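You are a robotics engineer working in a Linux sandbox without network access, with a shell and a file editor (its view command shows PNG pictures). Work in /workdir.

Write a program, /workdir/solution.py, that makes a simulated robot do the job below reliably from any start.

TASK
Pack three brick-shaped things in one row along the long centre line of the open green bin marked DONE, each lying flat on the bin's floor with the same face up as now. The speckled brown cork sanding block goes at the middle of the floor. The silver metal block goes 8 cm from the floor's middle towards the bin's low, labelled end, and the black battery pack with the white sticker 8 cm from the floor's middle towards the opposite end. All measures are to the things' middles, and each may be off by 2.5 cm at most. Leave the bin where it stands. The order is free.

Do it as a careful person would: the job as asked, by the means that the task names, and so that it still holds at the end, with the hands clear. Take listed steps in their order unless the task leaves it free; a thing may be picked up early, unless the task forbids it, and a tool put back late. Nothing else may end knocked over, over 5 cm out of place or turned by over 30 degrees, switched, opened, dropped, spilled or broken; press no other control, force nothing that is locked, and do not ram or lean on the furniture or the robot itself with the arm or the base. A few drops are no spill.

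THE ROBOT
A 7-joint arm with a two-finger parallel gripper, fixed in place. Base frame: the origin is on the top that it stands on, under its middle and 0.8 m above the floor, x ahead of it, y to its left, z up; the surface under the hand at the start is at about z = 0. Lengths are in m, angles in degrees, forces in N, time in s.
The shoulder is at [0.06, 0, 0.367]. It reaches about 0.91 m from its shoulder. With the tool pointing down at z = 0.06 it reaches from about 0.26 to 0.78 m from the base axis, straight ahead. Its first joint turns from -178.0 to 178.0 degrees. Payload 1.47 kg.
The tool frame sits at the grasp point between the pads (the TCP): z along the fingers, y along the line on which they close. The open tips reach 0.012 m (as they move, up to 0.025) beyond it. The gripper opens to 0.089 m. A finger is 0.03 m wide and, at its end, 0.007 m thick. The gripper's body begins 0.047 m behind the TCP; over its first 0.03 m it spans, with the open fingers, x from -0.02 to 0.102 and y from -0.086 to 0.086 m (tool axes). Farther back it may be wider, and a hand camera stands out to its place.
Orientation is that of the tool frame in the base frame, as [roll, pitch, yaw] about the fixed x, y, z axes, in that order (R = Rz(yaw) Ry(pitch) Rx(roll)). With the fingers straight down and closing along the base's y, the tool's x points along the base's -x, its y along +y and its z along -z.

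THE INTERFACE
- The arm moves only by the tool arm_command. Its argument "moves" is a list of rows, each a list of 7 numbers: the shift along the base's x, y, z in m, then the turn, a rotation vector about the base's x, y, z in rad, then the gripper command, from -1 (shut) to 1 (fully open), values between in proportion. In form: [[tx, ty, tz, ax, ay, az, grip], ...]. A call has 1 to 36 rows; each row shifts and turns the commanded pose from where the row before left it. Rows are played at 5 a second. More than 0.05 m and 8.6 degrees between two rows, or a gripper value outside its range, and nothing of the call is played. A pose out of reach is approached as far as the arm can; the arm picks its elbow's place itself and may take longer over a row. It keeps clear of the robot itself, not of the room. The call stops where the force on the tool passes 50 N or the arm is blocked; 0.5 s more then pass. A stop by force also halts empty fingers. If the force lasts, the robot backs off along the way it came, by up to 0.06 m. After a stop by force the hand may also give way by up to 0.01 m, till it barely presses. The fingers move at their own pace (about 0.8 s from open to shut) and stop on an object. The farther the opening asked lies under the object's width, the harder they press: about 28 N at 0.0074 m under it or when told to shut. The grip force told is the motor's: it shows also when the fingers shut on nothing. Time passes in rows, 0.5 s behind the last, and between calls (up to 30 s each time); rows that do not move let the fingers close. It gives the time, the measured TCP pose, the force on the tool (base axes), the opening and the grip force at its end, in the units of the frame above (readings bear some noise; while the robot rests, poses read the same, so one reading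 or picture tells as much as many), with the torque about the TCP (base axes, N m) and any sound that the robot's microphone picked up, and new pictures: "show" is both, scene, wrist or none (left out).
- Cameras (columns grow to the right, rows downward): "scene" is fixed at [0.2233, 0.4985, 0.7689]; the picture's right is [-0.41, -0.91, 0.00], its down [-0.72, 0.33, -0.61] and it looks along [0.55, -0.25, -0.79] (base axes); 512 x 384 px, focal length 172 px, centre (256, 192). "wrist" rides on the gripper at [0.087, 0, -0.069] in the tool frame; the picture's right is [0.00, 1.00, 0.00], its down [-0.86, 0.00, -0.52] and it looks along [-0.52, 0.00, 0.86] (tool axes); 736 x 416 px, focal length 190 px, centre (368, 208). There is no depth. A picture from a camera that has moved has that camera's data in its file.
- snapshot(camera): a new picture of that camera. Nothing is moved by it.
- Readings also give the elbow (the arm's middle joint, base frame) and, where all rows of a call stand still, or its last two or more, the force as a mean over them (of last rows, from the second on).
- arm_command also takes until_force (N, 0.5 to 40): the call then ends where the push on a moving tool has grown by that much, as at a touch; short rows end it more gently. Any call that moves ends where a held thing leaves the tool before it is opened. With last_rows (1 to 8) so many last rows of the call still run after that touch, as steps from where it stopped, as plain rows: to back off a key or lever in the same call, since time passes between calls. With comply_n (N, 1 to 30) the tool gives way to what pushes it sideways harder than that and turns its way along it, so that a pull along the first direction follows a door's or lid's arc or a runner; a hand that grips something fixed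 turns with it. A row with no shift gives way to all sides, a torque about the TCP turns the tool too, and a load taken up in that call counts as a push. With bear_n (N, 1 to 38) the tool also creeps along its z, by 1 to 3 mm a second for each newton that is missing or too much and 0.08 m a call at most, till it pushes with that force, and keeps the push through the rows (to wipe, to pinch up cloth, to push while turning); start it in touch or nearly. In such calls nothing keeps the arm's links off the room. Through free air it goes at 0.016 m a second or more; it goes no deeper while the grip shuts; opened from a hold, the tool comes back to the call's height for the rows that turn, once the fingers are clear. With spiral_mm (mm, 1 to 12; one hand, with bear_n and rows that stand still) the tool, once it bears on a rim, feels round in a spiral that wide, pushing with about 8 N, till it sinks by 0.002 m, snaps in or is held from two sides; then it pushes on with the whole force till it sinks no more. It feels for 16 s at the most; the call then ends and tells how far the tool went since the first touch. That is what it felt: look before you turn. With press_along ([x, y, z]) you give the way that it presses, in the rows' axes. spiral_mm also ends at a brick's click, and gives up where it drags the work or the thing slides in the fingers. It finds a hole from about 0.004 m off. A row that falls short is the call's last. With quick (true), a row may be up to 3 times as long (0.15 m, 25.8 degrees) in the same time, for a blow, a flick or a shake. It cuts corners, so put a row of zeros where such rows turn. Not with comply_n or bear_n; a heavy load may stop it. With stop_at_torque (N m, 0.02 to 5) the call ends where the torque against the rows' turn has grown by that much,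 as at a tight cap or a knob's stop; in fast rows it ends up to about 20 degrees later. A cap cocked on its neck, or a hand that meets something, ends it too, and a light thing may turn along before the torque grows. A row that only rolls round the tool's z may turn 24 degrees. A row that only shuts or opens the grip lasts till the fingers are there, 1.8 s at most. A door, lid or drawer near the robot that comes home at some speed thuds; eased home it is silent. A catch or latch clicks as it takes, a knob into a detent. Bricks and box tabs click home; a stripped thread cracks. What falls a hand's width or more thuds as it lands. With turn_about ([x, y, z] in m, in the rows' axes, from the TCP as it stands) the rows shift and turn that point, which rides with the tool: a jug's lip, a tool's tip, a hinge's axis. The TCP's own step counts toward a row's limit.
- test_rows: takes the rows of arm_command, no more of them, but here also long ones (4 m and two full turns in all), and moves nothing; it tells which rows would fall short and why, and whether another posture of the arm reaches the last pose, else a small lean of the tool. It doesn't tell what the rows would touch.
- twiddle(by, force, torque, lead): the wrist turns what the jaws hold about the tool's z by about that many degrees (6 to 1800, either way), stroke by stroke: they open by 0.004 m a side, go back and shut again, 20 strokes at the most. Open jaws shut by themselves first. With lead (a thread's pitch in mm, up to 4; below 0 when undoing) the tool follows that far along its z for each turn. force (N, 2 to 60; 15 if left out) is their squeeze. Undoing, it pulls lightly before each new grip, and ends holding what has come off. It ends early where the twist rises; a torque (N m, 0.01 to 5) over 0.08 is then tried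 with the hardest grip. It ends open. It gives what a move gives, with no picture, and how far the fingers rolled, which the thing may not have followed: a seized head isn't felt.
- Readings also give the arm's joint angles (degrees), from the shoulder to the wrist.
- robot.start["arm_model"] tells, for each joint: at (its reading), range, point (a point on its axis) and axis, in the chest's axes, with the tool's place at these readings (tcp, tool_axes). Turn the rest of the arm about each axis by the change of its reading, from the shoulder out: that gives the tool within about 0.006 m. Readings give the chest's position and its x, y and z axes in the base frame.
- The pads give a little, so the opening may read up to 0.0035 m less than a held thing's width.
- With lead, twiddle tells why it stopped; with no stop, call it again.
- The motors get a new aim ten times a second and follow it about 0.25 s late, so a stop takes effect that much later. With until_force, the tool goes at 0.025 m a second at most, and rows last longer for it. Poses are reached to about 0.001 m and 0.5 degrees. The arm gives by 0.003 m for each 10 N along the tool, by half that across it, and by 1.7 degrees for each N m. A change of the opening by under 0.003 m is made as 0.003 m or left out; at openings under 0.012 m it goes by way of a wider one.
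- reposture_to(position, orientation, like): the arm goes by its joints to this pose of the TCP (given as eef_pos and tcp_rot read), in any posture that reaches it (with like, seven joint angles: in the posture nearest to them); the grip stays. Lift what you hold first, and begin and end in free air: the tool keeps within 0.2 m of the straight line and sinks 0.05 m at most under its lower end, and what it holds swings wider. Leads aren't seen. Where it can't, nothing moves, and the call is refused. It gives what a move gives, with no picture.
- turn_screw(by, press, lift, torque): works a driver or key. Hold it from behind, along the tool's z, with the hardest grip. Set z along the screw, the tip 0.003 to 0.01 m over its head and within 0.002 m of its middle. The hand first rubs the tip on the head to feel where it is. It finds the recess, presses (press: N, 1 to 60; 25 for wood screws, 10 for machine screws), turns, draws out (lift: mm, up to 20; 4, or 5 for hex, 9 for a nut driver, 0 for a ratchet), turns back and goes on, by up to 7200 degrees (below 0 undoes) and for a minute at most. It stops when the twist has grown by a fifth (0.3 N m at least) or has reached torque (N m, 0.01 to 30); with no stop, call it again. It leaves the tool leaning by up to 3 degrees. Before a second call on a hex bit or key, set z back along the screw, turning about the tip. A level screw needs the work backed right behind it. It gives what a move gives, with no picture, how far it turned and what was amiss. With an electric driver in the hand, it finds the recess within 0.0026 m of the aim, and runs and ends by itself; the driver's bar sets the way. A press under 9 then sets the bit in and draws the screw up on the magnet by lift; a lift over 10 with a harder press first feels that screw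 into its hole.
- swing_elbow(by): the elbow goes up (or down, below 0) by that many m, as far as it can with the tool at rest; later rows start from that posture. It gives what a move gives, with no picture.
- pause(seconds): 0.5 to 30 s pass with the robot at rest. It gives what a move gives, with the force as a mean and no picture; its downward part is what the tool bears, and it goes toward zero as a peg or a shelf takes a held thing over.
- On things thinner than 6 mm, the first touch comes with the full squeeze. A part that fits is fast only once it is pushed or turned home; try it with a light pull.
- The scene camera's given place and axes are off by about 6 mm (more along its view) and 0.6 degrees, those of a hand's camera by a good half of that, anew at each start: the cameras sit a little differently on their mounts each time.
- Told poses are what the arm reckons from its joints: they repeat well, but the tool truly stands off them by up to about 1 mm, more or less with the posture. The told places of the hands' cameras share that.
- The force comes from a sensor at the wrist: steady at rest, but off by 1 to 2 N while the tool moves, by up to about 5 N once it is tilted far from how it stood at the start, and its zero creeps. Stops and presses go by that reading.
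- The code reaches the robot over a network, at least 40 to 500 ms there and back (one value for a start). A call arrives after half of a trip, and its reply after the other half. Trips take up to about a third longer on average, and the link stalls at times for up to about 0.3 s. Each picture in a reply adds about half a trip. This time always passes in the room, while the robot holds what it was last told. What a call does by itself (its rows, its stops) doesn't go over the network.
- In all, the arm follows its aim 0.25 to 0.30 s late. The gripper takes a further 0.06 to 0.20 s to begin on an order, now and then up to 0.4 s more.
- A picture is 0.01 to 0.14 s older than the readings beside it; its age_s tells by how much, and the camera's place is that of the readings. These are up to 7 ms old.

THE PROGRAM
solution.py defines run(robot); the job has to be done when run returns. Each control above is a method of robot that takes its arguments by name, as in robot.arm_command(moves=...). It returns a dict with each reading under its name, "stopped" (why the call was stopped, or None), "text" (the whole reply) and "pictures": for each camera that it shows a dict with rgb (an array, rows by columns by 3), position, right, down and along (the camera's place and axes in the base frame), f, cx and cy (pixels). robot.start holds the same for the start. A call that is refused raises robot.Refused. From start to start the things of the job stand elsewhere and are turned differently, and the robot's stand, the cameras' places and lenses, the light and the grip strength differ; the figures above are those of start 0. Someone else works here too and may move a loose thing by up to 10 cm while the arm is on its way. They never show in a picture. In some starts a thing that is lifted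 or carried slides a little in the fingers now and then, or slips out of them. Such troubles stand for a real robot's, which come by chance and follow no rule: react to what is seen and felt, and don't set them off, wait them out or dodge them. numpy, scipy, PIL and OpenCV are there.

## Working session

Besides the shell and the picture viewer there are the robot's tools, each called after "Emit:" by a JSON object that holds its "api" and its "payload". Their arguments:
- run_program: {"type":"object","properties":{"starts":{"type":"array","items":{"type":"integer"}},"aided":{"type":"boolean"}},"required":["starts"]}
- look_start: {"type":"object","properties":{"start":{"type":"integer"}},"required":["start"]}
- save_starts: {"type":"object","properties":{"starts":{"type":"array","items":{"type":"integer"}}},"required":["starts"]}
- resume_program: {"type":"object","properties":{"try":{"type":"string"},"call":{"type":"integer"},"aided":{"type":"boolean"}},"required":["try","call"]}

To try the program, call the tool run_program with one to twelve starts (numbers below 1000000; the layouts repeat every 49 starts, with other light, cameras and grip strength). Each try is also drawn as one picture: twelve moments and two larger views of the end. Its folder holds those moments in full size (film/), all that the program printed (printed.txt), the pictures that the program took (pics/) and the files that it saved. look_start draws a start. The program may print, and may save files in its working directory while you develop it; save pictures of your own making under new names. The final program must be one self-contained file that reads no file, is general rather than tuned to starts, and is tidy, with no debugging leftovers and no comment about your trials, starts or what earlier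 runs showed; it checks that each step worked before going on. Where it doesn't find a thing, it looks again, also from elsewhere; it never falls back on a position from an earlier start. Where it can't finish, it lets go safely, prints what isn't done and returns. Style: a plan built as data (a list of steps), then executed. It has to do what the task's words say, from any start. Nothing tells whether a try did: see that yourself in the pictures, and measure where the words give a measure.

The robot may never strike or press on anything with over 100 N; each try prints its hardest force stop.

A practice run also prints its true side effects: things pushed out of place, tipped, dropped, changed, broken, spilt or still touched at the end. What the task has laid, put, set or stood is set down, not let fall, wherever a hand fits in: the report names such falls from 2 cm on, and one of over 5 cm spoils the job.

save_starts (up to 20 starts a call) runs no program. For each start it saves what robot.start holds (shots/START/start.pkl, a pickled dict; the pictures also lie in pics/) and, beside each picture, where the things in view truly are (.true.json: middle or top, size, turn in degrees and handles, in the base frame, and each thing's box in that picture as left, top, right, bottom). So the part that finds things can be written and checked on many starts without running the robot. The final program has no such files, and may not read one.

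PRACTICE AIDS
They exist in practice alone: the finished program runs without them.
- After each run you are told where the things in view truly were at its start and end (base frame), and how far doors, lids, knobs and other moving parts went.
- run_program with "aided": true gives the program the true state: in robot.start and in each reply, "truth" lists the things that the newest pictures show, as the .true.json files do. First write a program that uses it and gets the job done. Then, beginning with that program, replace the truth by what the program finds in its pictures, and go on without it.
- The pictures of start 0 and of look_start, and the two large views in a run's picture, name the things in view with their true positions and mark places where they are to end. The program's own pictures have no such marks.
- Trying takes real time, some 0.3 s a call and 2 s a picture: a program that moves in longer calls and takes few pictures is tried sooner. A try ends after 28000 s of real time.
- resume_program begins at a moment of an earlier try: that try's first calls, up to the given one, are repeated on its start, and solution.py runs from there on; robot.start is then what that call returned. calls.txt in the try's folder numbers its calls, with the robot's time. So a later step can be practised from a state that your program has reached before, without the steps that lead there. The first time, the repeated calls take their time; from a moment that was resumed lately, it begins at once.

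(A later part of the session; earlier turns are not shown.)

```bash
        if self.is_packed(thing) or world.bin.doubt > CONFIRMED:
            return Plan(0)
        return Planner(world, thing, self.arm.tool).next_handling()

    def pack(self, thing):
        """Plans and carries out handlings till the thing is seen in its place, or nothing more can be tried."""
        for attempt in range(MAX_HANDLINGS + 3):
            try:
                self.recover()
                if attempt >= MAX_HANDLINGS and self.held is None:
                    return
                plan = Plan(0, [("put_down_here",)]) if attempt > MAX_HANDLINGS else self.next_plan(thing)
                if self.is_packed(thing) or plan.cost == np.inf:
                    return
                self.carry_out(plan.steps)
            except (Setback, self.robot.Refused) as setback:
                print(f"Packing the {thing.name}: {setback}; planning anew.")
            except NotFound as missing:
                print(f"Packing the {thing.name}: {missing}.")
                return

    def inspect(self):
        """A look at the whole bin from above."""
        if self.world.bin.pose is not None:
            self.look_at(place_of(self.world.bin.pose), BIN_LENGTH, [])

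    def put_right(self):
        """Packs whatever the inspection didn't show in its place."""
        left = [thing for thing in self.world.bricks if not self.is_packed(thing)]
        self.carry_out([("pack", thing) for thing in left] + [("inspect",)] * bool(left))

    def report(self):
        undone = [thing.name for thing in self.world.bricks if not self.is_packed(thing, ALLOWED_ERROR)]
        print("Not done: " + ", ".join(f"the {name} isn't in its place" for name in undone) + "." if undone
              else "All three things lie in their places in the bin.")


def run(robot):
    packer = Packer(robot)
    battery, cork, silver = packer.world.bricks
    packer.carry_out([("survey",), ("inspect",), ("pack", battery), ("pack", cork), ("pack", silver),
                      ("inspect",), ("put_right",), ("put_right",), ("report",)])
'''
s=s.replace('MAX_ROWS = 36\n','MAX_ROWS, MAX_HANDLINGS = 36, 30\n').replace('''class Arm:''','''class NotFound(Exception):
    """The search for a thing has come to nothing."""


class Arm:''')
open('/workdir/src/g_run.py','w').write(s)
s=open('/workdir/src/b_vision.py').read()
old=s[s.index('def mount_error'):s.index('# ---------------------------------------------------------------- the bench from above')]
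s=s.replace(old,'''def mount_error(view):
    """Where the hand camera sits, against its told place, as the fingers in its picture show."""
    tool, opening = view.hand
    fingers = Thing("fingers", np.full(3, FINGER_WIDTH), "black", [finger_outline(opening)], 0)
    fitter = Fitter(fingers, [view], place_of(tool), [], SHIFTING)
    fitter.masks = [np.ones_like(view.maps["mat"])]
    return place_of(inverse(fitter.refined(tool[None], 0.002)[0].pose) @ tool)


''')
open('/workdir/src/b_vision.py','w').write(s)
E
cd /workdir; sed -i 's/mount_error(\[\(View([^]]*\]),\?([^)]*))\)\])/mount_error(\1)/' ev1.py calib.py; sed -i "s/mount_error(\[View(pic(d\['f'\]),(d\['tool'\],d\['w'\]))\])/mount_error(View(pic(d['f']),(d['tool'],d['w'])))/" ev1.py calib.py; sed -i "s/mount_error(\[View(d\['pictures'\]\['wrist'\],vw.hand)\])/mount_error(vw)/" ev2.py
cat > tp.py <<'E'
# offline planner test with true poses
exec(open('dv.py').read())
def world(s):
    d=load(s);T=truth(s);W=World()
    tool=frame(*d['eef_pos'],*d['tcp_rot'])
    for v in(View(d['pictures']['scene']),View(d['pictures']['wrist'],(tool,d['gripper_width']))): W.update(v)
    for th in W.things:
        n,dy=names[th.name]
        if th.is_bin and n not in T: T[n]={'centre':T['riveted parts bin']['top'],'yaw':T['riveted parts bin']['yaw']}
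        if n in T: th.pose=frame(*T[n]['centre'][:2],0 if th.is_bin else th.size[2]/2,yaw=T[n]['yaw']+dy);th.doubt=.003
        else: th.pose=None
    W.bench.note_clutter(W.boxes())
    return W,tool
def desc(W,th,r,grip):
    if r is None: return 'None'
    h=r@inverse(grip);return '%d z%.2f'%(len(r),placed(h,CORNERS*th.size)[...,2].min(-1).max())
def solve(W,th,tool,s):
    for k in range(6):
        t0=time.time();P=Planner(W,th,tool);p=P.next_handling()
        if not p.steps: print(s,th.name,'NO PLAN');return
        kind=p.steps[-1][0];t=p.steps[2][1]
        o='%2d %-3s %-4s %4.1f R%.2f %s %.1fs'%(s,th.name[:3],{'lift':'pick','let_go':'drag','back_out':'push'}[kind],p.cost,polar_place(place_of(th.pose))[1],np.round(to_polar(t)[[3,4,5]]),time.time()-t0)
        if kind=='lift':
            grip=inverse(th.pose)@t;w=p.steps[3][2];t0=time.time();q=P.deliver(grip,w,P.slots)
            if not q.steps: q=P.deliver(grip,w,P.asides(th.pose));o+=' ASIDE'
            at=shifted(t,-t[:3,2]*LIFT/-t[2,2]);rs=[]
            for st in q.steps:
                if st[0]=='travel': rs.append(P.room.route(at,st[1],w,th,grip));at=st[1]
            th.pose=q.steps[-2][1];rel=inverse(W.bin.pose)@th.pose
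            print(o,'w',w,np.round(rel[:2,3]*1000),round(yaw_of(rel)),'face',face_of(th.pose),'c%.1f'%q.cost,'GATE' if len(rs)>1 else 'over',[desc(W,th,r,grip) for r in rs],'%.1fs'%(time.time()-t0))
            if 'ASIDE' not in o: return
            continue
        new=[x for x in p.steps if x[0]=='slide'][0][3];print(o,'move',np.round(place_of(new)-place_of(th.pose),3)[:2],round(wrap(yaw_of(new)-yaw_of(th.pose))));th.pose=new
if __name__=='__main__':
  for s in map(int,sys.argv[1:]):
    W,tool=world(s)
    for th in W.bricks:
        if th.pose is None or W.bin.pose is None: print(s,th.name,'unknown');continue
        solve(W,th,tool,s)
E
python tp.py 2 3 5 9 13 24
```

```text
 2 bat pick  0.9 R0.28 [ -0.   0. -15.] 0.7s w 0.05 [74.  0.] 0 face 0 c0.8 GATE ['29 z0.05', '12 z0.07'] 0.9s
 2 cor drag 15.0 R0.62 [ -0.   0. -95.] 1.3s move [0.04 0.  ] 0
 2 cor drag 15.0 R0.66 [ -0.   0. -95.] 1.3s move [0.   0.04] 0
 2 cor drag 15.0 R0.67 [ 0.  0. 81.] 1.3s move [-0.02   0.035] 0
 2 cor drag 15.0 R0.65 [  -0.    0. -102.] 1.3s move [0.04 0.  ] 0
 2 cor drag 15.0 R0.69 [ 0.  0. 79.] 1.3s move [-0.035 -0.02 ] 0
 2 cor drag 15.0 R0.66 [  -0.    0. -100.] 1.3s move [0.035 0.02 ] 0
 2 sil pick  0.6 R0.64 [ 0.  0. 67.] 0.9s w 0.07 [-80.   0.] -90 face 0 c0.0 GATE ['10 z0.05', '7 z0.07'] 0.1s
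 3 bat pick  0.6 R0.57 [  -0.    0. -109.] 0.6s w 0.05 [74.  0.] 0 face 0 c0.5 GATE ['15 z0.05', '15 z0.12'] 0.6s
 3 cor drag 15.2 R0.28 [-4. -9. 68.] 1.3s move [-0.035 -0.02 ] 0
 3 cor drag 15.2 R0.24 [  -3.  -10. -105.] 1.3s move [ 0.   -0.04] 0
 3 cor drag 15.1 R0.23 [  1.  20. -94.] 1.3s move [ 0.   -0.04] 0
 3 cor drag 15.1 R0.23 [ -2.  20. -84.] 1.3s move [ 0.02  -0.035] 0
 3 cor drag 15.0 R0.26 [ -2.  10. -77.] 1.3s move [0.   0.04] 0
 3 cor drag 15.0 R0.25 [-1. 10. 94.] 1.3s move [ 0.   -0.04] 0
 3 sil pick  1.5 R0.23 [ -7.   7. -45.] 0.7s w 0.07 [-80.   0.] -90 face 0 c0.8 GATE ['9 z0.07', '8 z0.07'] 0.3s
 5 bat pick  0.8 R0.28 [-18.  -8.  23.] 0.6s w 0.075 [80.  0.] -90 face 0 c0.0 GATE ['35 z0.05', '14 z0.07'] 1.1s
 5 cor pick  1.9 R0.73 [  7.  -1. -97.] 0.3s w 0.062 [-6.  0.] 90 face 0 c0.3 GATE ['22 z0.05', '11 z0.07'] 0.2s
 5 sil pick  0.6 R0.66 [  -0.    0. -111.] 0.5s w 0.07 [-80.   0.] -90 face 0 c0.0 GATE ['14 z0.05', '8 z0.07'] 0.1s
 9 bat pick  1.9 R0.28 [  12.   16. -126.] 0.7s w 0.075 [74.  0.] 90 face 0 c0.4 GATE ['26 z0.21', '16 z0.12'] 0.3s
 9 cor pick  5.8 R0.71 [ -0.   0. -89.] 0.3s w 0.062 [-11.   0.] 90 face 0 c5.3 over ['19 z0.12'] 0.4s
 9 sil pick  1.0 R0.66 [  3.  20. -99.] 0.5s w 0.07 [-80.  -0.] 90 face 0 c0.0 GATE ['24 z0.06', '8 z0.07'] 0.5s
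13 bat pick  0.8 R0.24 [-7. -7. 47.] 0.7s w 0.05 [74.  0.] 0 face 0 c0.5 GATE ['18 z0.05', '16 z0.11'] 0.3s
13 cor drag 15.0 R0.64 [  -0.    0. -105.] 1.3s move [0.04 0.  ] 0
13 cor drag 15.0 R0.67 [  -0.    0. -107.] 1.2s move [0.   0.04] 0
13 cor drag 15.0 R0.65 [ 0.  0. 70.] 1.2s move [0.04 0.  ] 0
13 cor drag 15.0 R0.69 [  -0.    0. -112.] 1.3s move [-0.02   0.035] 0
13 cor drag 15.0 R0.66 [  -0.    0. -114.] 1.2s move [-0.035 -0.02 ] 0
13 cor drag 15.0 R0.63 [  -0.    0. -111.] 1.3s move [0.04 0.  ] 0
13 sil pick  0.5 R0.54 [  -0.    0. -117.] 0.8s w 0.07 [-80.   0.] 90 face 0 c0.0 GATE ['6 z0.05', '8 z0.07'] 0.1s
24 bat pick  0.7 R0.27 [ -0.   0. 146.] 0.7s w 0.075 [80. -0.] -90 face 0 c0.0 GATE ['30 z0.21', '14 z0.07'] 0.9s
24 cor pick  0.7 R0.54 [ -0.   0. -91.] 0.4s w 0.062 [-6. -0.] 90 face 0 c0.6 GATE ['12 z0.05', '10 z0.07'] 0.5s
24 sil pick  0.9 R0.56 [ -0.  -0. -25.] 0.7s w 0.045 [-80.   0.] 180 face 0 c0.5 GATE ['15 z0.05', '7 z0.07'] 0.4s
```

```bash
cd /workdir && cat build.sh && wc -l src/*.py && cat src/a_head.py src/c_room.py
```

```text
#!/bin/bash
# build.sh [dev|quiet]
cd /workdir
python - "$1" <<'PY'
import sys
parts=[open(f'src/{n}.py').read().strip('\n') for n in('a_head','b_vision','c_room','d_motion','e_world','f_plans','g_run')]
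s='\n\n\n'.join(parts)+'\n'
if sys.argv[1]: s+=open('src/z_dev.py').read().replace('VERBOSE_FLAG',str(sys.argv[1]=='dev'))
open('solution.py','w').write(s)
PY
python -c "import ast;ast.parse(open('/workdir/solution.py').read())"; wc -l solution.py
  138 src/a_head.py
  406 src/b_vision.py
   55 src/c_room.py
  179 src/d_motion.py
  113 src/e_world.py
  308 src/f_plans.py
  340 src/g_run.py
   63 src/z_dev.py
 1602 total
"""Packs the cork block, the silver block and the battery pack in a row in the green bin.

Things are found by fitting their known outlines to the camera pictures. Every handling is
planned as a list of steps against a model of the hand, the arm and the bench, and the steps
are then carried out and checked one by one. A thing that can't be gripped well where it lies
is first dragged or pushed to a better place.
"""
import itertools
from dataclasses import dataclass, field
from functools import cached_property

import cv2
import numpy as np
from scipy.ndimage import grey_erosion, maximum_filter
from scipy.spatial import ConvexHull
from scipy.spatial.transform import Rotation

# ---------------------------------------------------------------- geometry


def unit(vectors):
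    return vectors / np.maximum(np.linalg.norm(vectors, axis=-1, keepdims=True), 1e-9)


def dot(a, b):
    return np.sum(a * b, axis=-1)


def wrap(degrees, period=360):
    return (degrees + period / 2) % period - period / 2


def grid(*axes):
    """All combinations of the given values, one to a row."""
    return np.array(list(itertools.product(*axes)), float)


def frame(x=0, y=0, z=0, roll=0, pitch=0, yaw=0):
    """The 4x4 pose with this position and these angles; arrays give a stack of poses."""
    values = np.stack(np.broadcast_arrays(x, y, z, roll, pitch, yaw), -1).astype(float)
    shape = values.shape[:-1]
    turns = Rotation.from_euler("xyz", values[..., 3:].reshape(-1, 3), degrees=True)
    pose = np.zeros(shape + (4, 4))
    pose[..., :3, :3] = turns.as_matrix().reshape(shape + (3, 3))
    pose[..., :3, 3] = values[..., :3]
    pose[..., 3, 3] = 1
    return pose


def shifted(pose, offset):
    """The pose moved by an offset in base axes."""
    offset = np.asarray(offset, float)
    return frame(offset[..., 0], offset[..., 1], offset[..., 2]) @ pose


def turned(pose, vectors):
    return vectors @ np.swapaxes(pose[..., :3, :3], -1, -2)


def placed(pose, points):
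    return turned(pose, points) + pose[..., None, :3, 3]


def place_of(pose):
    return pose[..., :3, 3]


def yaw_of(pose):
    return np.degrees(np.arctan2(pose[..., 1, 0], pose[..., 0, 0]))


inverse = np.linalg.inv
UP = np.array([0.0, 0.0, 1.0])
CORNERS = grid((-0.5, 0.5), (-0.5, 0.5), (-0.5, 0.5))


@dataclass
class Box:
    pose: np.ndarray
    size: np.ndarray

    def distance(self, points):
        """Signed distance of the points from the box."""
        beyond = np.abs((points - place_of(self.pose)) @ self.pose[:3, :3]) - np.asarray(self.size) / 2
        outside = np.maximum(beyond, 0)
        deepest = np.maximum(np.maximum(beyond[..., 0], beyond[..., 1]), beyond[..., 2])
        return np.sqrt(np.einsum("...i,...i", outside, outside)) + np.minimum(deepest, 0)

    def ray_length(self, eye, rays):
        """How far each ray runs, in its own lengths, till it meets the box."""
        start = (eye - place_of(self.pose)) @ self.pose[:3, :3]
        along = rays @ self.pose[:3, :3] + 1e-9
        reach = np.sign(along) * np.asarray(self.size) / 2
        enter, leave = ((-reach - start) / along).max(-1), ((reach - start) / along).min(-1)
        return np.where((enter < leave) & (enter > 0), enter, np.inf)


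# ---------------------------------------------------------------- the robot's own shape

SHOULDER = np.array([0.06, 0.0, 0.367])
UPPER_ARM, FOREARM = np.hypot(0.0525, 0.293), np.hypot(0.0775, 0.3425)
UPPER_ARM_BEND, FOREARM_BEND = np.arctan2(0.0525, 0.293), np.arctan2(0.0775, 0.3425)
WRIST_LENGTH, WRIST_OFFSET = 0.247, 0.076
FULL_OPENING = 0.089
FINGER_WIDTH, FINGER_THICKNESS = 0.03, 0.007
HAND_CAMERA = np.array([0.087, 0.0, -0.069])
CAMERA_SLANT = 31.0
PLATE = Box(frame(0, 0.045, 0.085), (0.28, 0.35, 0.03))
ARM_FOOT = Box(frame(0.06, 0, 0.26), (0.13, 0.13, 0.32))
STAND_COLUMNS = (  # x, y, radius, top: pedestal, the arm's foot, pole, the pole's foot
    (0.0, 0.0, 0.15, 0.07), (0.06, 0.0, 0.066, 0.42), (-0.11, 0.17, 0.03, 1.5), (-0.11, 0.17, 0.045, 0.13))


def tip_reach(opening):
    """How far the finger tips stand beyond the TCP at this opening."""
    return np.sqrt(0.055 ** 2 - (opening / 2 - 0.009) ** 2) - 0.030


def hand_spheres(opening):
    """Spheres that cover the hand, as rows of x, y, z and radius in tool axes; fingers first."""
    half, tip = opening / 2, tip_reach(opening)
    crank = np.arctan2(tip + 0.030, half - 0.009) - np.radians(25)
    knuckle = [(0, 0.035 + arm * np.cos(crank), -0.091 + arm * np.sin(crank), 0.009) for arm in (0.047, 0.03)]
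    finger = [(x, half + out, tip - back, radius) for out, back, radius, xs in (
        (0.0035, 0.003, 0.004, np.linspace(-0.012, 0.012, 5)), (0.0035, 0.010, 0.004, np.linspace(-0.012, 0.012, 5)),
        (0.0065, 0.020, 0.007, (-0.009, 0, 0.009)), (0.0065, 0.031, 0.007, (-0.009, 0, 0.009)),
        (0.010, 0.043, 0.009, (-0.008, 0.008)), (0.017, 0.053, 0.010, (-0.007, 0.007)),
        (0.025, 0.062, 0.010, (-0.006, 0.006))) for x in xs]
    body = [(0, y, -0.071, 0.026) for y in (-0.028, 0, 0.028)] + [
        (0, -0.022, -0.10, 0.033), (0, 0.022, -0.10, 0.033), (0, -0.011, -0.135, 0.04), (0, 0.011, -0.135, 0.04),
        (0, 0, -0.17, 0.045), (0, 0, -0.21, 0.045), (0, 0, -0.25, 0.045), (-0.044, 0, -0.099, 0.025),
        (0.093, 0, -0.083, 0.019), (0.07, 0, -0.10, 0.011), (0.05, 0, -0.112, 0.011)]
    side = np.array(finger + knuckle)
    return np.vstack([np.stack([side, side * [1, -1, 1, 1]], 1).reshape(-1, 4), body])


FINGER_SPHERES, TIP_SPHERES = 48, 32

WALL_SETBACK, CLUTTER_HEIGHT = 0.07, 0.05


def distance_to(cells):
    return np.minimum(cv2.distanceTransform((~cells).astype(np.uint8), cv2.DIST_L2, 5) * CELL, 10)


def without_slivers(cells, width):
    return distance_to(distance_to(~cells) > width / 2) <= width / 2


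class Bench:
    """What the pictures have shown of the bench: its mat, the clutter on it and the wall behind it."""

    def __init__(self):
        self.mat, self.plain, self.searched = (np.zeros(CHART.shape[:2], bool) for _ in range(3))
        self.darker_side, self.wall_normal, self.wall_offset = np.zeros(3), UP, np.inf
        self.inside = self.clutter_gap = np.ones(CHART.shape[:2], np.float32)

    def note(self, view, boxes):
        points = chart_points(0)
        ranges = np.linalg.norm(points - view.eye, axis=-1)
        shown = (view.read(view.unhidden(boxes), points) > 0.9) & (ranges < 2.4 * view.eye[2])
        self.mat |= without_slivers(shown & (view.read(view.maps["mat"], points) > 0.7), 0.015)
        if view.hand:
            self.searched |= shown & (ranges < 0.55)
            self.plain |= shown & (view.read(view.maps["plain"], points) > 0.5)
        top = without_slivers(self.mat, 0.06)
        top = self.mat & (distance_to(top) < 0.2) | (np.linalg.norm(CHART, axis=-1) < 0.1)
        border = cv2.convexHull(cv2.findNonZero(top.astype(np.uint8)))
        covered = cv2.fillConvexPoly(np.zeros(top.shape, np.uint8), border, 1) > 0
        self.inside = distance_to(~covered) - distance_to(covered)
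        self.find_wall(view, border[:, 0] * CELL + CHART_CORNER)

    def note_clutter(self, boxes):
        """Clutter is whatever stands on the mat, plain in colour, and isn't one of the boxes."""
        clutter = self.plain & ~self.mat & (self.inside > 0)
        for box in [*boxes, Box(PLATE.pose, (0.3, 0.37, 0.2))]:
            clutter[clutter] = box.distance(chart_points(0)[clutter]) > 0.02
        self.clutter_gap = distance_to(without_slivers(clutter, 0.025))

    def find_wall(self, view, corners):
        """The wall runs along that long side beyond which the pictures are darker; the aisle's floor is bright."""
        normals = frame(yaw=np.arange(0, 180, 0.5))[:, :3, 0]
        normal = normals[np.argmin(np.ptp(corners @ normals[:, :2].T, axis=0))]
        clear = view.unhidden([PLATE])
        for side in (normal, -normal):
            along = np.cross(side, UP)
            spread_out = corners @ along[:2]
            points = grid(np.linspace(spread_out.min(), spread_out.max(), 30), [np.max(corners @ side[:2]) + WALL_SETBACK],
                          (0.11, 0.15, 0.19)) @ [along, side, UP]
            in_front = (points[0] - view.eye) @ side > 0
            self.darker_side += side * (view.read((1 - 2 * view.maps["bright"]) * clear, points).mean() if in_front else -1)
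        self.wall_normal = normal * np.sign(normal @ self.darker_side)
        self.wall_offset = np.max(corners @ self.wall_normal[:2]) + WALL_SETBACK
```

```bash
cd /workdir && cat src/d_motion.py src/e_world.py
```

```text
# ---------------------------------------------------------------- postures and routes

IMPOSSIBLE = 100.0
TURNED_DOWN = frame(roll=180)


def posture(tools):
    """The joint angles, elbow and wrist with which the arm, its elbow up, holds the tool at these poses."""
    along = tools[..., :3, 2]
    flange = place_of(tools) - WRIST_LENGTH * along
    lever = outward = unit((flange - SHOULDER) * [1, 1, 0])
    for _ in range(4):
        lever = unit(lever - dot(lever, along)[..., None] * along)
        wrist = flange - WRIST_OFFSET * lever
        out = unit((wrist - SHOULDER) * [1, 1, 0])
        ahead, high = dot(wrist - SHOULDER, out), wrist[..., 2] - SHOULDER[2]
        span = np.hypot(ahead, high) + 1e-6
        upper = np.arctan2(ahead, high) - np.arccos(np.clip(
            (UPPER_ARM ** 2 + span ** 2 - FOREARM ** 2) / (2 * UPPER_ARM * span), -1, 1))
        lower = np.arctan2(ahead - UPPER_ARM * np.sin(upper), high - UPPER_ARM * np.cos(upper)) + FOREARM_BEND
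        forearm = np.sin(lower)[..., None] * out + np.cos(lower)[..., None] * UP
        across = forearm - dot(forearm, along)[..., None] * along
        found, lever = lever, across * np.sign(dot(across, outward))[..., None] + 0.3 * outward
    elbow = SHOULDER + UPPER_ARM * (np.sin(upper)[..., None] * out + np.cos(upper)[..., None] * UP)
    bend = np.arctan2(dot(found, forearm), dot(along, forearm))
    hinge, level = np.cross(found, along), np.cross(UP, out)
    joints = [np.arctan2(out[..., 1], out[..., 0]), upper - UPPER_ARM_BEND, 0 * upper, lower - upper + UPPER_ARM_BEND,
              np.arctan2(dot(np.cross(level, hinge), forearm), dot(level, hinge)), bend,
              np.arctan2(-dot(tools[..., :3, 0], hinge), dot(tools[..., :3, 0], found))]
    return np.degrees(np.stack(joints, -1)), elbow, wrist


def chain(joints):
    """The tool's pose, the elbow and the wrist at these joint angles."""
    q = np.moveaxis(np.asarray(joints, float), -1, 0)
    elbow = frame(*SHOULDER, pitch=q[1], yaw=q[0]) @ frame(yaw=q[2]) @ frame(0.0525, 0, 0.293, pitch=q[3])
    wrist = elbow @ frame(-0.0775, 0, 0.3425, pitch=q[5], yaw=q[4])
    return wrist @ frame(-WRIST_OFFSET, 0, WRIST_LENGTH, yaw=q[6] + 180), place_of(elbow), place_of(wrist)


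def from_polar(bearing, radius, height, lean, sway, spin):
    """A tool pose about the shoulder's axis; without lean, sway and spin it points down, camera outwards."""
    return frame(SHOULDER[0], yaw=bearing) @ frame(radius, 0, height, sway, -lean) @ frame(yaw=spin) @ TURNED_DOWN


def polar_place(point):
    x, y, _ = np.moveaxis(point - SHOULDER, -1, 0)
    return np.degrees(np.arctan2(y, x)), np.hypot(x, y)


def to_polar(tool):
    bearing, radius = polar_place(place_of(tool))
    pitch, sway, spin = Rotation.from_matrix((frame(yaw=-bearing) @ tool @ TURNED_DOWN)[:3, :3]).as_euler("YXZ", degrees=True)
    last_joint = posture(tool)[0][6]
    return np.array([bearing, radius, tool[2, 3], -pitch, sway, wrap(spin + last_joint) - last_joint])


def backed(tools, distance):
    """The tool drawn back along its own axis; several distances add a last axis to the stack."""
    back = frame(z=-np.asarray(distance, float))
    return tools @ back if back.ndim == 2 else tools[..., None, :, :] @ back


def pinch(margin, least, comfortable):
    """A cost that grows as a margin shrinks from comfortable (0) to the least allowed (1), and then leaps."""
    return np.maximum((comfortable - margin) / (comfortable - least), 0) ** 2 + IMPOSSIBLE * (margin < least)


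class Room:
    """Rates tool poses by the room that they leave between the robot, its load and everything else."""

    def __init__(self, world, without=None):
        self.world, self.bench, self.boxes = world, world.bench, [PLATE, *world.boxes(without)]

    def gap(self, points, radii):
        """The least distance of each set of spheres from the boxes and the robot's stand."""
        gaps = [box.distance(points) for box in self.boxes]
        for x, y, radius, top in STAND_COLUMNS:
            aside, over = np.hypot(points[..., 0] - x, points[..., 1] - y) - radius, points[..., 2] - top
            gaps.append(np.where((aside > 0) & (over > 0), np.hypot(aside, over), np.maximum(aside, over)))
        return (np.min(gaps, 0) - radii).min(-1)

    def clutter(self, points, radii):
        gaps = np.hypot(chart_value(self.bench.clutter_gap, points), np.maximum(points[..., 2] - CLUTTER_HEIGHT, 0)) - radii
        return 4 * np.clip(1 - gaps.min(-1) / 0.02, 0, 2) ** 2

    def wall(self, points, radii):
        return pinch((self.bench.wall_offset - points @ self.bench.wall_normal - radii).min(-1), 0.03, 0.1)

    def body_strain(self, tools, elbow, wrist, opening, comfort, least=0.004):
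        spheres = hand_spheres(opening)
        points, radii = placed(tools, spheres[:, :3]), spheres[:, 3]
        arm = np.stack([elbow, (elbow + wrist) / 2, (elbow + 3 * wrist) / 4, wrist], -2)
        heights = points[..., 2] - radii - self.world.ground_under(place_of(tools))[..., 2:]
        return (pinch(self.gap(points, radii), least, comfort) + self.clutter(points, radii) + self.wall(points, radii)
                + pinch(heights[..., FINGER_SPHERES:].min(-1), 0.008, 0.02) + IMPOSSIBLE * (heights.min(-1) < 0.001)
                + self.wall(arm, 0.07) + pinch(self.gap(arm[..., 1:, :], 0.055), 0.002, 0.03))

    def strain(self, tools, opening, comfort=0.015):
        """How ill the arm and the empty hand fit at these poses."""
        joints, elbow, wrist = posture(tools)
        span = np.linalg.norm(wrist - SHOULDER, axis=-1)
        folded = polar_place(place_of(backed(tools, WRIST_LENGTH)))[1]
        return (self.body_strain(tools, elbow, wrist, opening, comfort) + pinch(UPPER_ARM + FOREARM - span, 0.004, 0.025)
                + pinch(span, 0.15, 0.18) + pinch(folded, 0.17, 0.22) + pinch(180 - np.abs(joints[..., 6]), 18, 45)
                + pinch(180 - np.abs(joints[..., 0]), 6, 20) + IMPOSSIBLE * self.failed_near(tools))

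    def failed_near(self, tools):
        near = np.zeros(tools.shape[:-2], bool)
        for pose in self.world.failed:
            near |= np.linalg.norm((tools - pose)[..., :3, :] * [0.05, 0.05, 0.05, 1], axis=(-2, -1)) < 0.015
        return near

    def load_strain(self, thing, poses, comfort=0.015, least=0.004):
        """How ill a thing fits at these poses."""
        points = placed(poses, thing.outlines[0].points)
        off_bench = 3 * np.clip((0.07 - chart_value(self.bench.inside, place_of(poses))) / 0.04, 0, 3) ** 2
        return pinch(self.gap(points, 0), least, comfort) + self.clutter(points, 0) + off_bench

    def carrying_strain(self, thing, poses):
        """How ill a thing is carried at these poses: best low, and over nothing but free mat or floor."""
        underside = placed(poses, CORNERS * thing.size)[..., 2].min(-1)
        dropped = shifted(poses, -underside[..., None] * UP)
        return (self.load_strain(thing, poses, 0.03) + pinch(underside, 0.005, 0.04) + 4 * underside
                + np.minimum(2 * self.load_strain(thing, dropped, 0.02), 4))

    def route(self, start, goal, opening, thing=None, grip=None):
        """The tool poses of a free way between two poses, or None; a thing may be held in the given grip."""
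        for detour in (0, 0.32):
            tools, ends = lattice(start, goal, detour)
            costs = 0.2 + self.strain(tools, opening, 0.035)
            if thing is None:
                costs += np.maximum(0.16 - tools[..., 2, 3], 0) * 10
            else:
                costs += self.carrying_strain(thing, tools @ inverse(grip))
            costs[ends[0]] = costs[ends[1]] = 0.1
            nodes = cheapest_way(costs, *ends)
            if costs[nodes].max() < 2:
                break
        return tools[nodes] if costs[nodes].max() < IMPOSSIBLE else None

    def swing_strain(self, joints, goals, opening):
        """How ill the arm fits on its way by the joints from these angles to each of the goals."""
        way = np.linspace(np.broadcast_to(joints, goals.shape), goals, 24, axis=-2)
        return self.body_strain(*chain(way[..., 2:, :]), opening, 0.08, 0.02).max(-1)


def lattice(start, goal, detour):
    """Tool poses between two poses, by progress, height and step to the side, and the indices of the two."""
    first, last = to_polar(start), to_polar(goal) + [1e-3, 0, 0, 0, 0, 0]
    swing = np.radians(np.clip(abs(last[0] - first[0]), 1e-4, 150))
    count = 3 + int(np.max(np.abs(last - first) / [1.5 / max(first[1], last[1]), 0.026, 1, 8, 8, 10]))
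    share = np.linspace(0, 1, count)
    bearing, _, _, *turns = (first + share[:, None] * (last - first)).T
    chord = np.sin(swing) / (np.sin((1 - share) * swing) / first[1] + np.sin(share * swing) / last[1])
    line = place_of(from_polar(bearing, chord, 0, 0, 0, 0))
    steps = np.arange(-detour, detour + 0.01, 0.032)
    places = line[:, None] + steps[:, None] * unit(np.cross(np.gradient(line, axis=0), UP))[:, None]
    heights = np.arange(min(first[2], last[2]), max(first[2], last[2], 0.18) + 0.08, 0.018)
    tools = from_polar(*np.array(polar_place(places))[:, :, None], heights[:, None], *np.array(turns)[..., None, None])
    ends = [(index, np.argmin(np.abs(heights - pose[2, 3])), len(steps) // 2) for index, pose in ((0, start), (count - 1, goal))]
    tools[ends[0]], tools[ends[1]] = start, goal
    return tools, ends


def cheapest_way(costs, start, goal):
    """The index of the cheapest chain of neighbouring cells from start to goal."""
    moves = grid(*[(-1, 0, 1)] * costs.ndim).astype(int)
    lengths = np.linalg.norm(moves, axis=1)
    to_go, last = np.full(costs.shape, np.inf), None
    to_go[goal] = 0
    while not np.array_equal(to_go, last):
        last, to_go = to_go, np.minimum(to_go, costs + grey_erosion(
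            to_go, structure=-0.3 * lengths.reshape((3,) * costs.ndim), mode="nearest"))
    nodes = [start]
    while nodes[-1] != goal:
        around = np.clip(nodes[-1] + moves, 0, np.array(costs.shape) - 1)
        nodes.append(tuple(around[np.argmin(to_go[tuple(around.T)] + 0.3 * lengths)]))
    return tuple(np.transpose(nodes))
# ---------------------------------------------------------------- what is known

CONFIRMED = 0.007  # the doubt under which a pose is good enough to act on
SURE, PLAUSIBLE = 0.66, 0.45  # levels of support


def mismatch(thing, first, second):
    """How far the thing's corners lie apart between two poses."""
    corners = CORNERS * thing.size
    gaps = np.linalg.norm(placed(first, corners)[:, None] - placed(second, corners), axis=-1)
    return gaps.diagonal().max() if thing.is_bin else gaps.min(1).max()


class World:
    """The bench, the bin and the three things, as the pictures have shown them so far."""

    def __init__(self):
        self.bench, self.bin, self.bricks = Bench(), make_bin(), make_bricks()
        self.things = [self.bin, *self.bricks]
        self.failed = []  # tool poses that the arm didn't get to

    def boxes(self, without=None):
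        return [box for thing in self.things if thing is not without for box in thing.boxes()]

    def screens(self, thing=None):
        """What may hide the thing from a camera."""
        return [PLATE, ARM_FOOT, *self.boxes(thing)]

    def in_bin(self, points):
        if self.bin.pose is None:
            return np.zeros(points.shape[:-1], bool)
        return Box(self.bin.pose, self.bin.size).distance(points * [1, 1, 0]) < 0

    def ground_under(self, points):
        return points * [1, 1, 0] + BIN_FLOOR * self.in_bin(points)[..., None] * UP

    def resting_at(self, thing, point):
        return point * [1, 1, 0] if thing.is_bin else self.ground_under(point) + thing.size[2] / 2 * UP

    def slot_error(self, thing):
        if max(thing.doubt, self.bin.doubt) > CONFIRMED or thing.pose[2, 2] < 0.99:
            return np.inf
        return np.linalg.norm((inverse(self.bin.pose) @ thing.pose)[:2, 3] - [thing.slot, 0])

    def update(self, view, held=None):
        """Takes in a picture: follows the things that are known well, and looks for the others."""
        self.bench.note(view, self.screens())
        for thing in self.things:
            if thing is not held and thing.doubt <= CONFIRMED and view.hand:
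                self.follow(thing, view)
            if thing is not held and thing.doubt > CONFIRMED:
                self.seek(thing, view)
        self.bench.note_clutter(self.boxes())

    def follow(self, thing, view):
        fitter = Fitter(thing, [view], place_of(thing.pose), self.screens(thing))
        if fitter.doubt > 0.005 or fitter.judged(thing.pose[None])[0].in_sight < 0.4:
            return
        fit = fitter.refined(thing.pose[None], 0.002)[0]
        if fit.support < PLAUSIBLE:
            thing.doubt, thing.support = 2 * CONFIRMED, 0
        elif fit.support > SURE and (fit.doubt < 1.3 * thing.doubt or mismatch(thing, fit.pose, thing.pose) > 2 * fit.doubt):
            thing.pose, thing.doubt, thing.support = fit.pose, min(fit.doubt, CONFIRMED), fit.merit

    def candidates(self, thing, view):
        """The spots at which the thing is worth fitting: where it is thought to be, and where its colour shows."""
        allowed = (self.bench.inside > -0.03) & (polar_place(chart_points(0))[1] < 1.0)
        if not view.hand:
            allowed &= ~self.bench.searched
        if thing.pose is not None and thing.disturbed:
            allowed &= np.linalg.norm(CHART - thing.pose[:2, 3], axis=-1) < 0.2
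        guesses = [place_of(thing.pose)] if thing.pose is not None and view.hand else []
        return guesses + [np.append(spot, 0) for spot in likely_places(thing, view, allowed)]

    def is_taken(self, thing, pose):
        return not thing.is_bin and any(other.support > SURE and np.linalg.norm(place_of(other.pose - pose)[:2]) < 0.03
                                        for other in self.bricks[:self.bricks.index(thing)])

    def seek(self, thing, view):
        """Takes the thing's best fit in the view, if that is better than what is known."""
        for spot in self.candidates(thing, view):
            fit, *rivals = fit_near(thing, [view], self.resting_at(thing, spot), self.screens(thing))
            unclear = any(rival.support > fit.support - 0.05 and mismatch(thing, rival.pose, fit.pose) > 0.02 for rival in rivals)
            if unclear or fit.support < SURE or fit.in_sight < (0.7 if thing.is_bin else 0.45):
                fit.doubt = max(fit.doubt, 2 * CONFIRMED)
            if thing.pose is not None and np.linalg.norm(place_of(fit.pose - thing.pose)) < 0.05:
                better = fit.doubt < 0.8 * thing.doubt or fit.merit > thing.support and (
                    fit.doubt < 1.2 * thing.doubt or thing.support == 0)
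            else:
                better = fit.merit > thing.support or fit.doubt <= CONFIRMED < thing.doubt
            if better and fit.merit > PLAUSIBLE and not self.is_taken(thing, fit.pose):
                thing.pose, thing.doubt, thing.support = fit.pose, fit.doubt, fit.merit

    def seek_tumbled(self, thing, views):
        """Takes the best fit of a disturbed thing in several views."""
        fit = max((fit_tumbled(thing, views, self.ground_under(spot), self.screens(thing))
                   for spot in self.candidates(thing, views[-1])[:3]), key=lambda fit: fit.merit)
        thing.doubt = min(fit.doubt, CONFIRMED) if fit.merit > SURE else 2 * CONFIRMED
        if fit.merit > PLAUSIBLE:
            thing.pose, thing.support = fit.pose, fit.merit

    def forget(self, thing):
        thing.last_seen, thing.pose, thing.doubt, thing.support = place_of(thing.pose), None, np.inf, 0

    def next_to_search(self, thing, eye):
        """The place most worth a look: much of the bench around it is unseen, and it is near."""
        radius = polar_place(chart_points(0))[1]
        unseen = (self.bench.inside > 0.02) & ~self.bench.searched & (radius < 0.95)
        unseen &= np.linalg.norm(CHART, axis=-1) > 0.16
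        near = eye if thing.last_seen is None else thing.last_seen
        worth = spread(unseen.astype(np.float32), 0.08) * unseen / (0.3 + np.linalg.norm(CHART - near[:2], axis=-1))
        if worth.max() > 0.1:
            return np.append(CHART.reshape(-1, 2)[np.argmax(worth)], 0)
```

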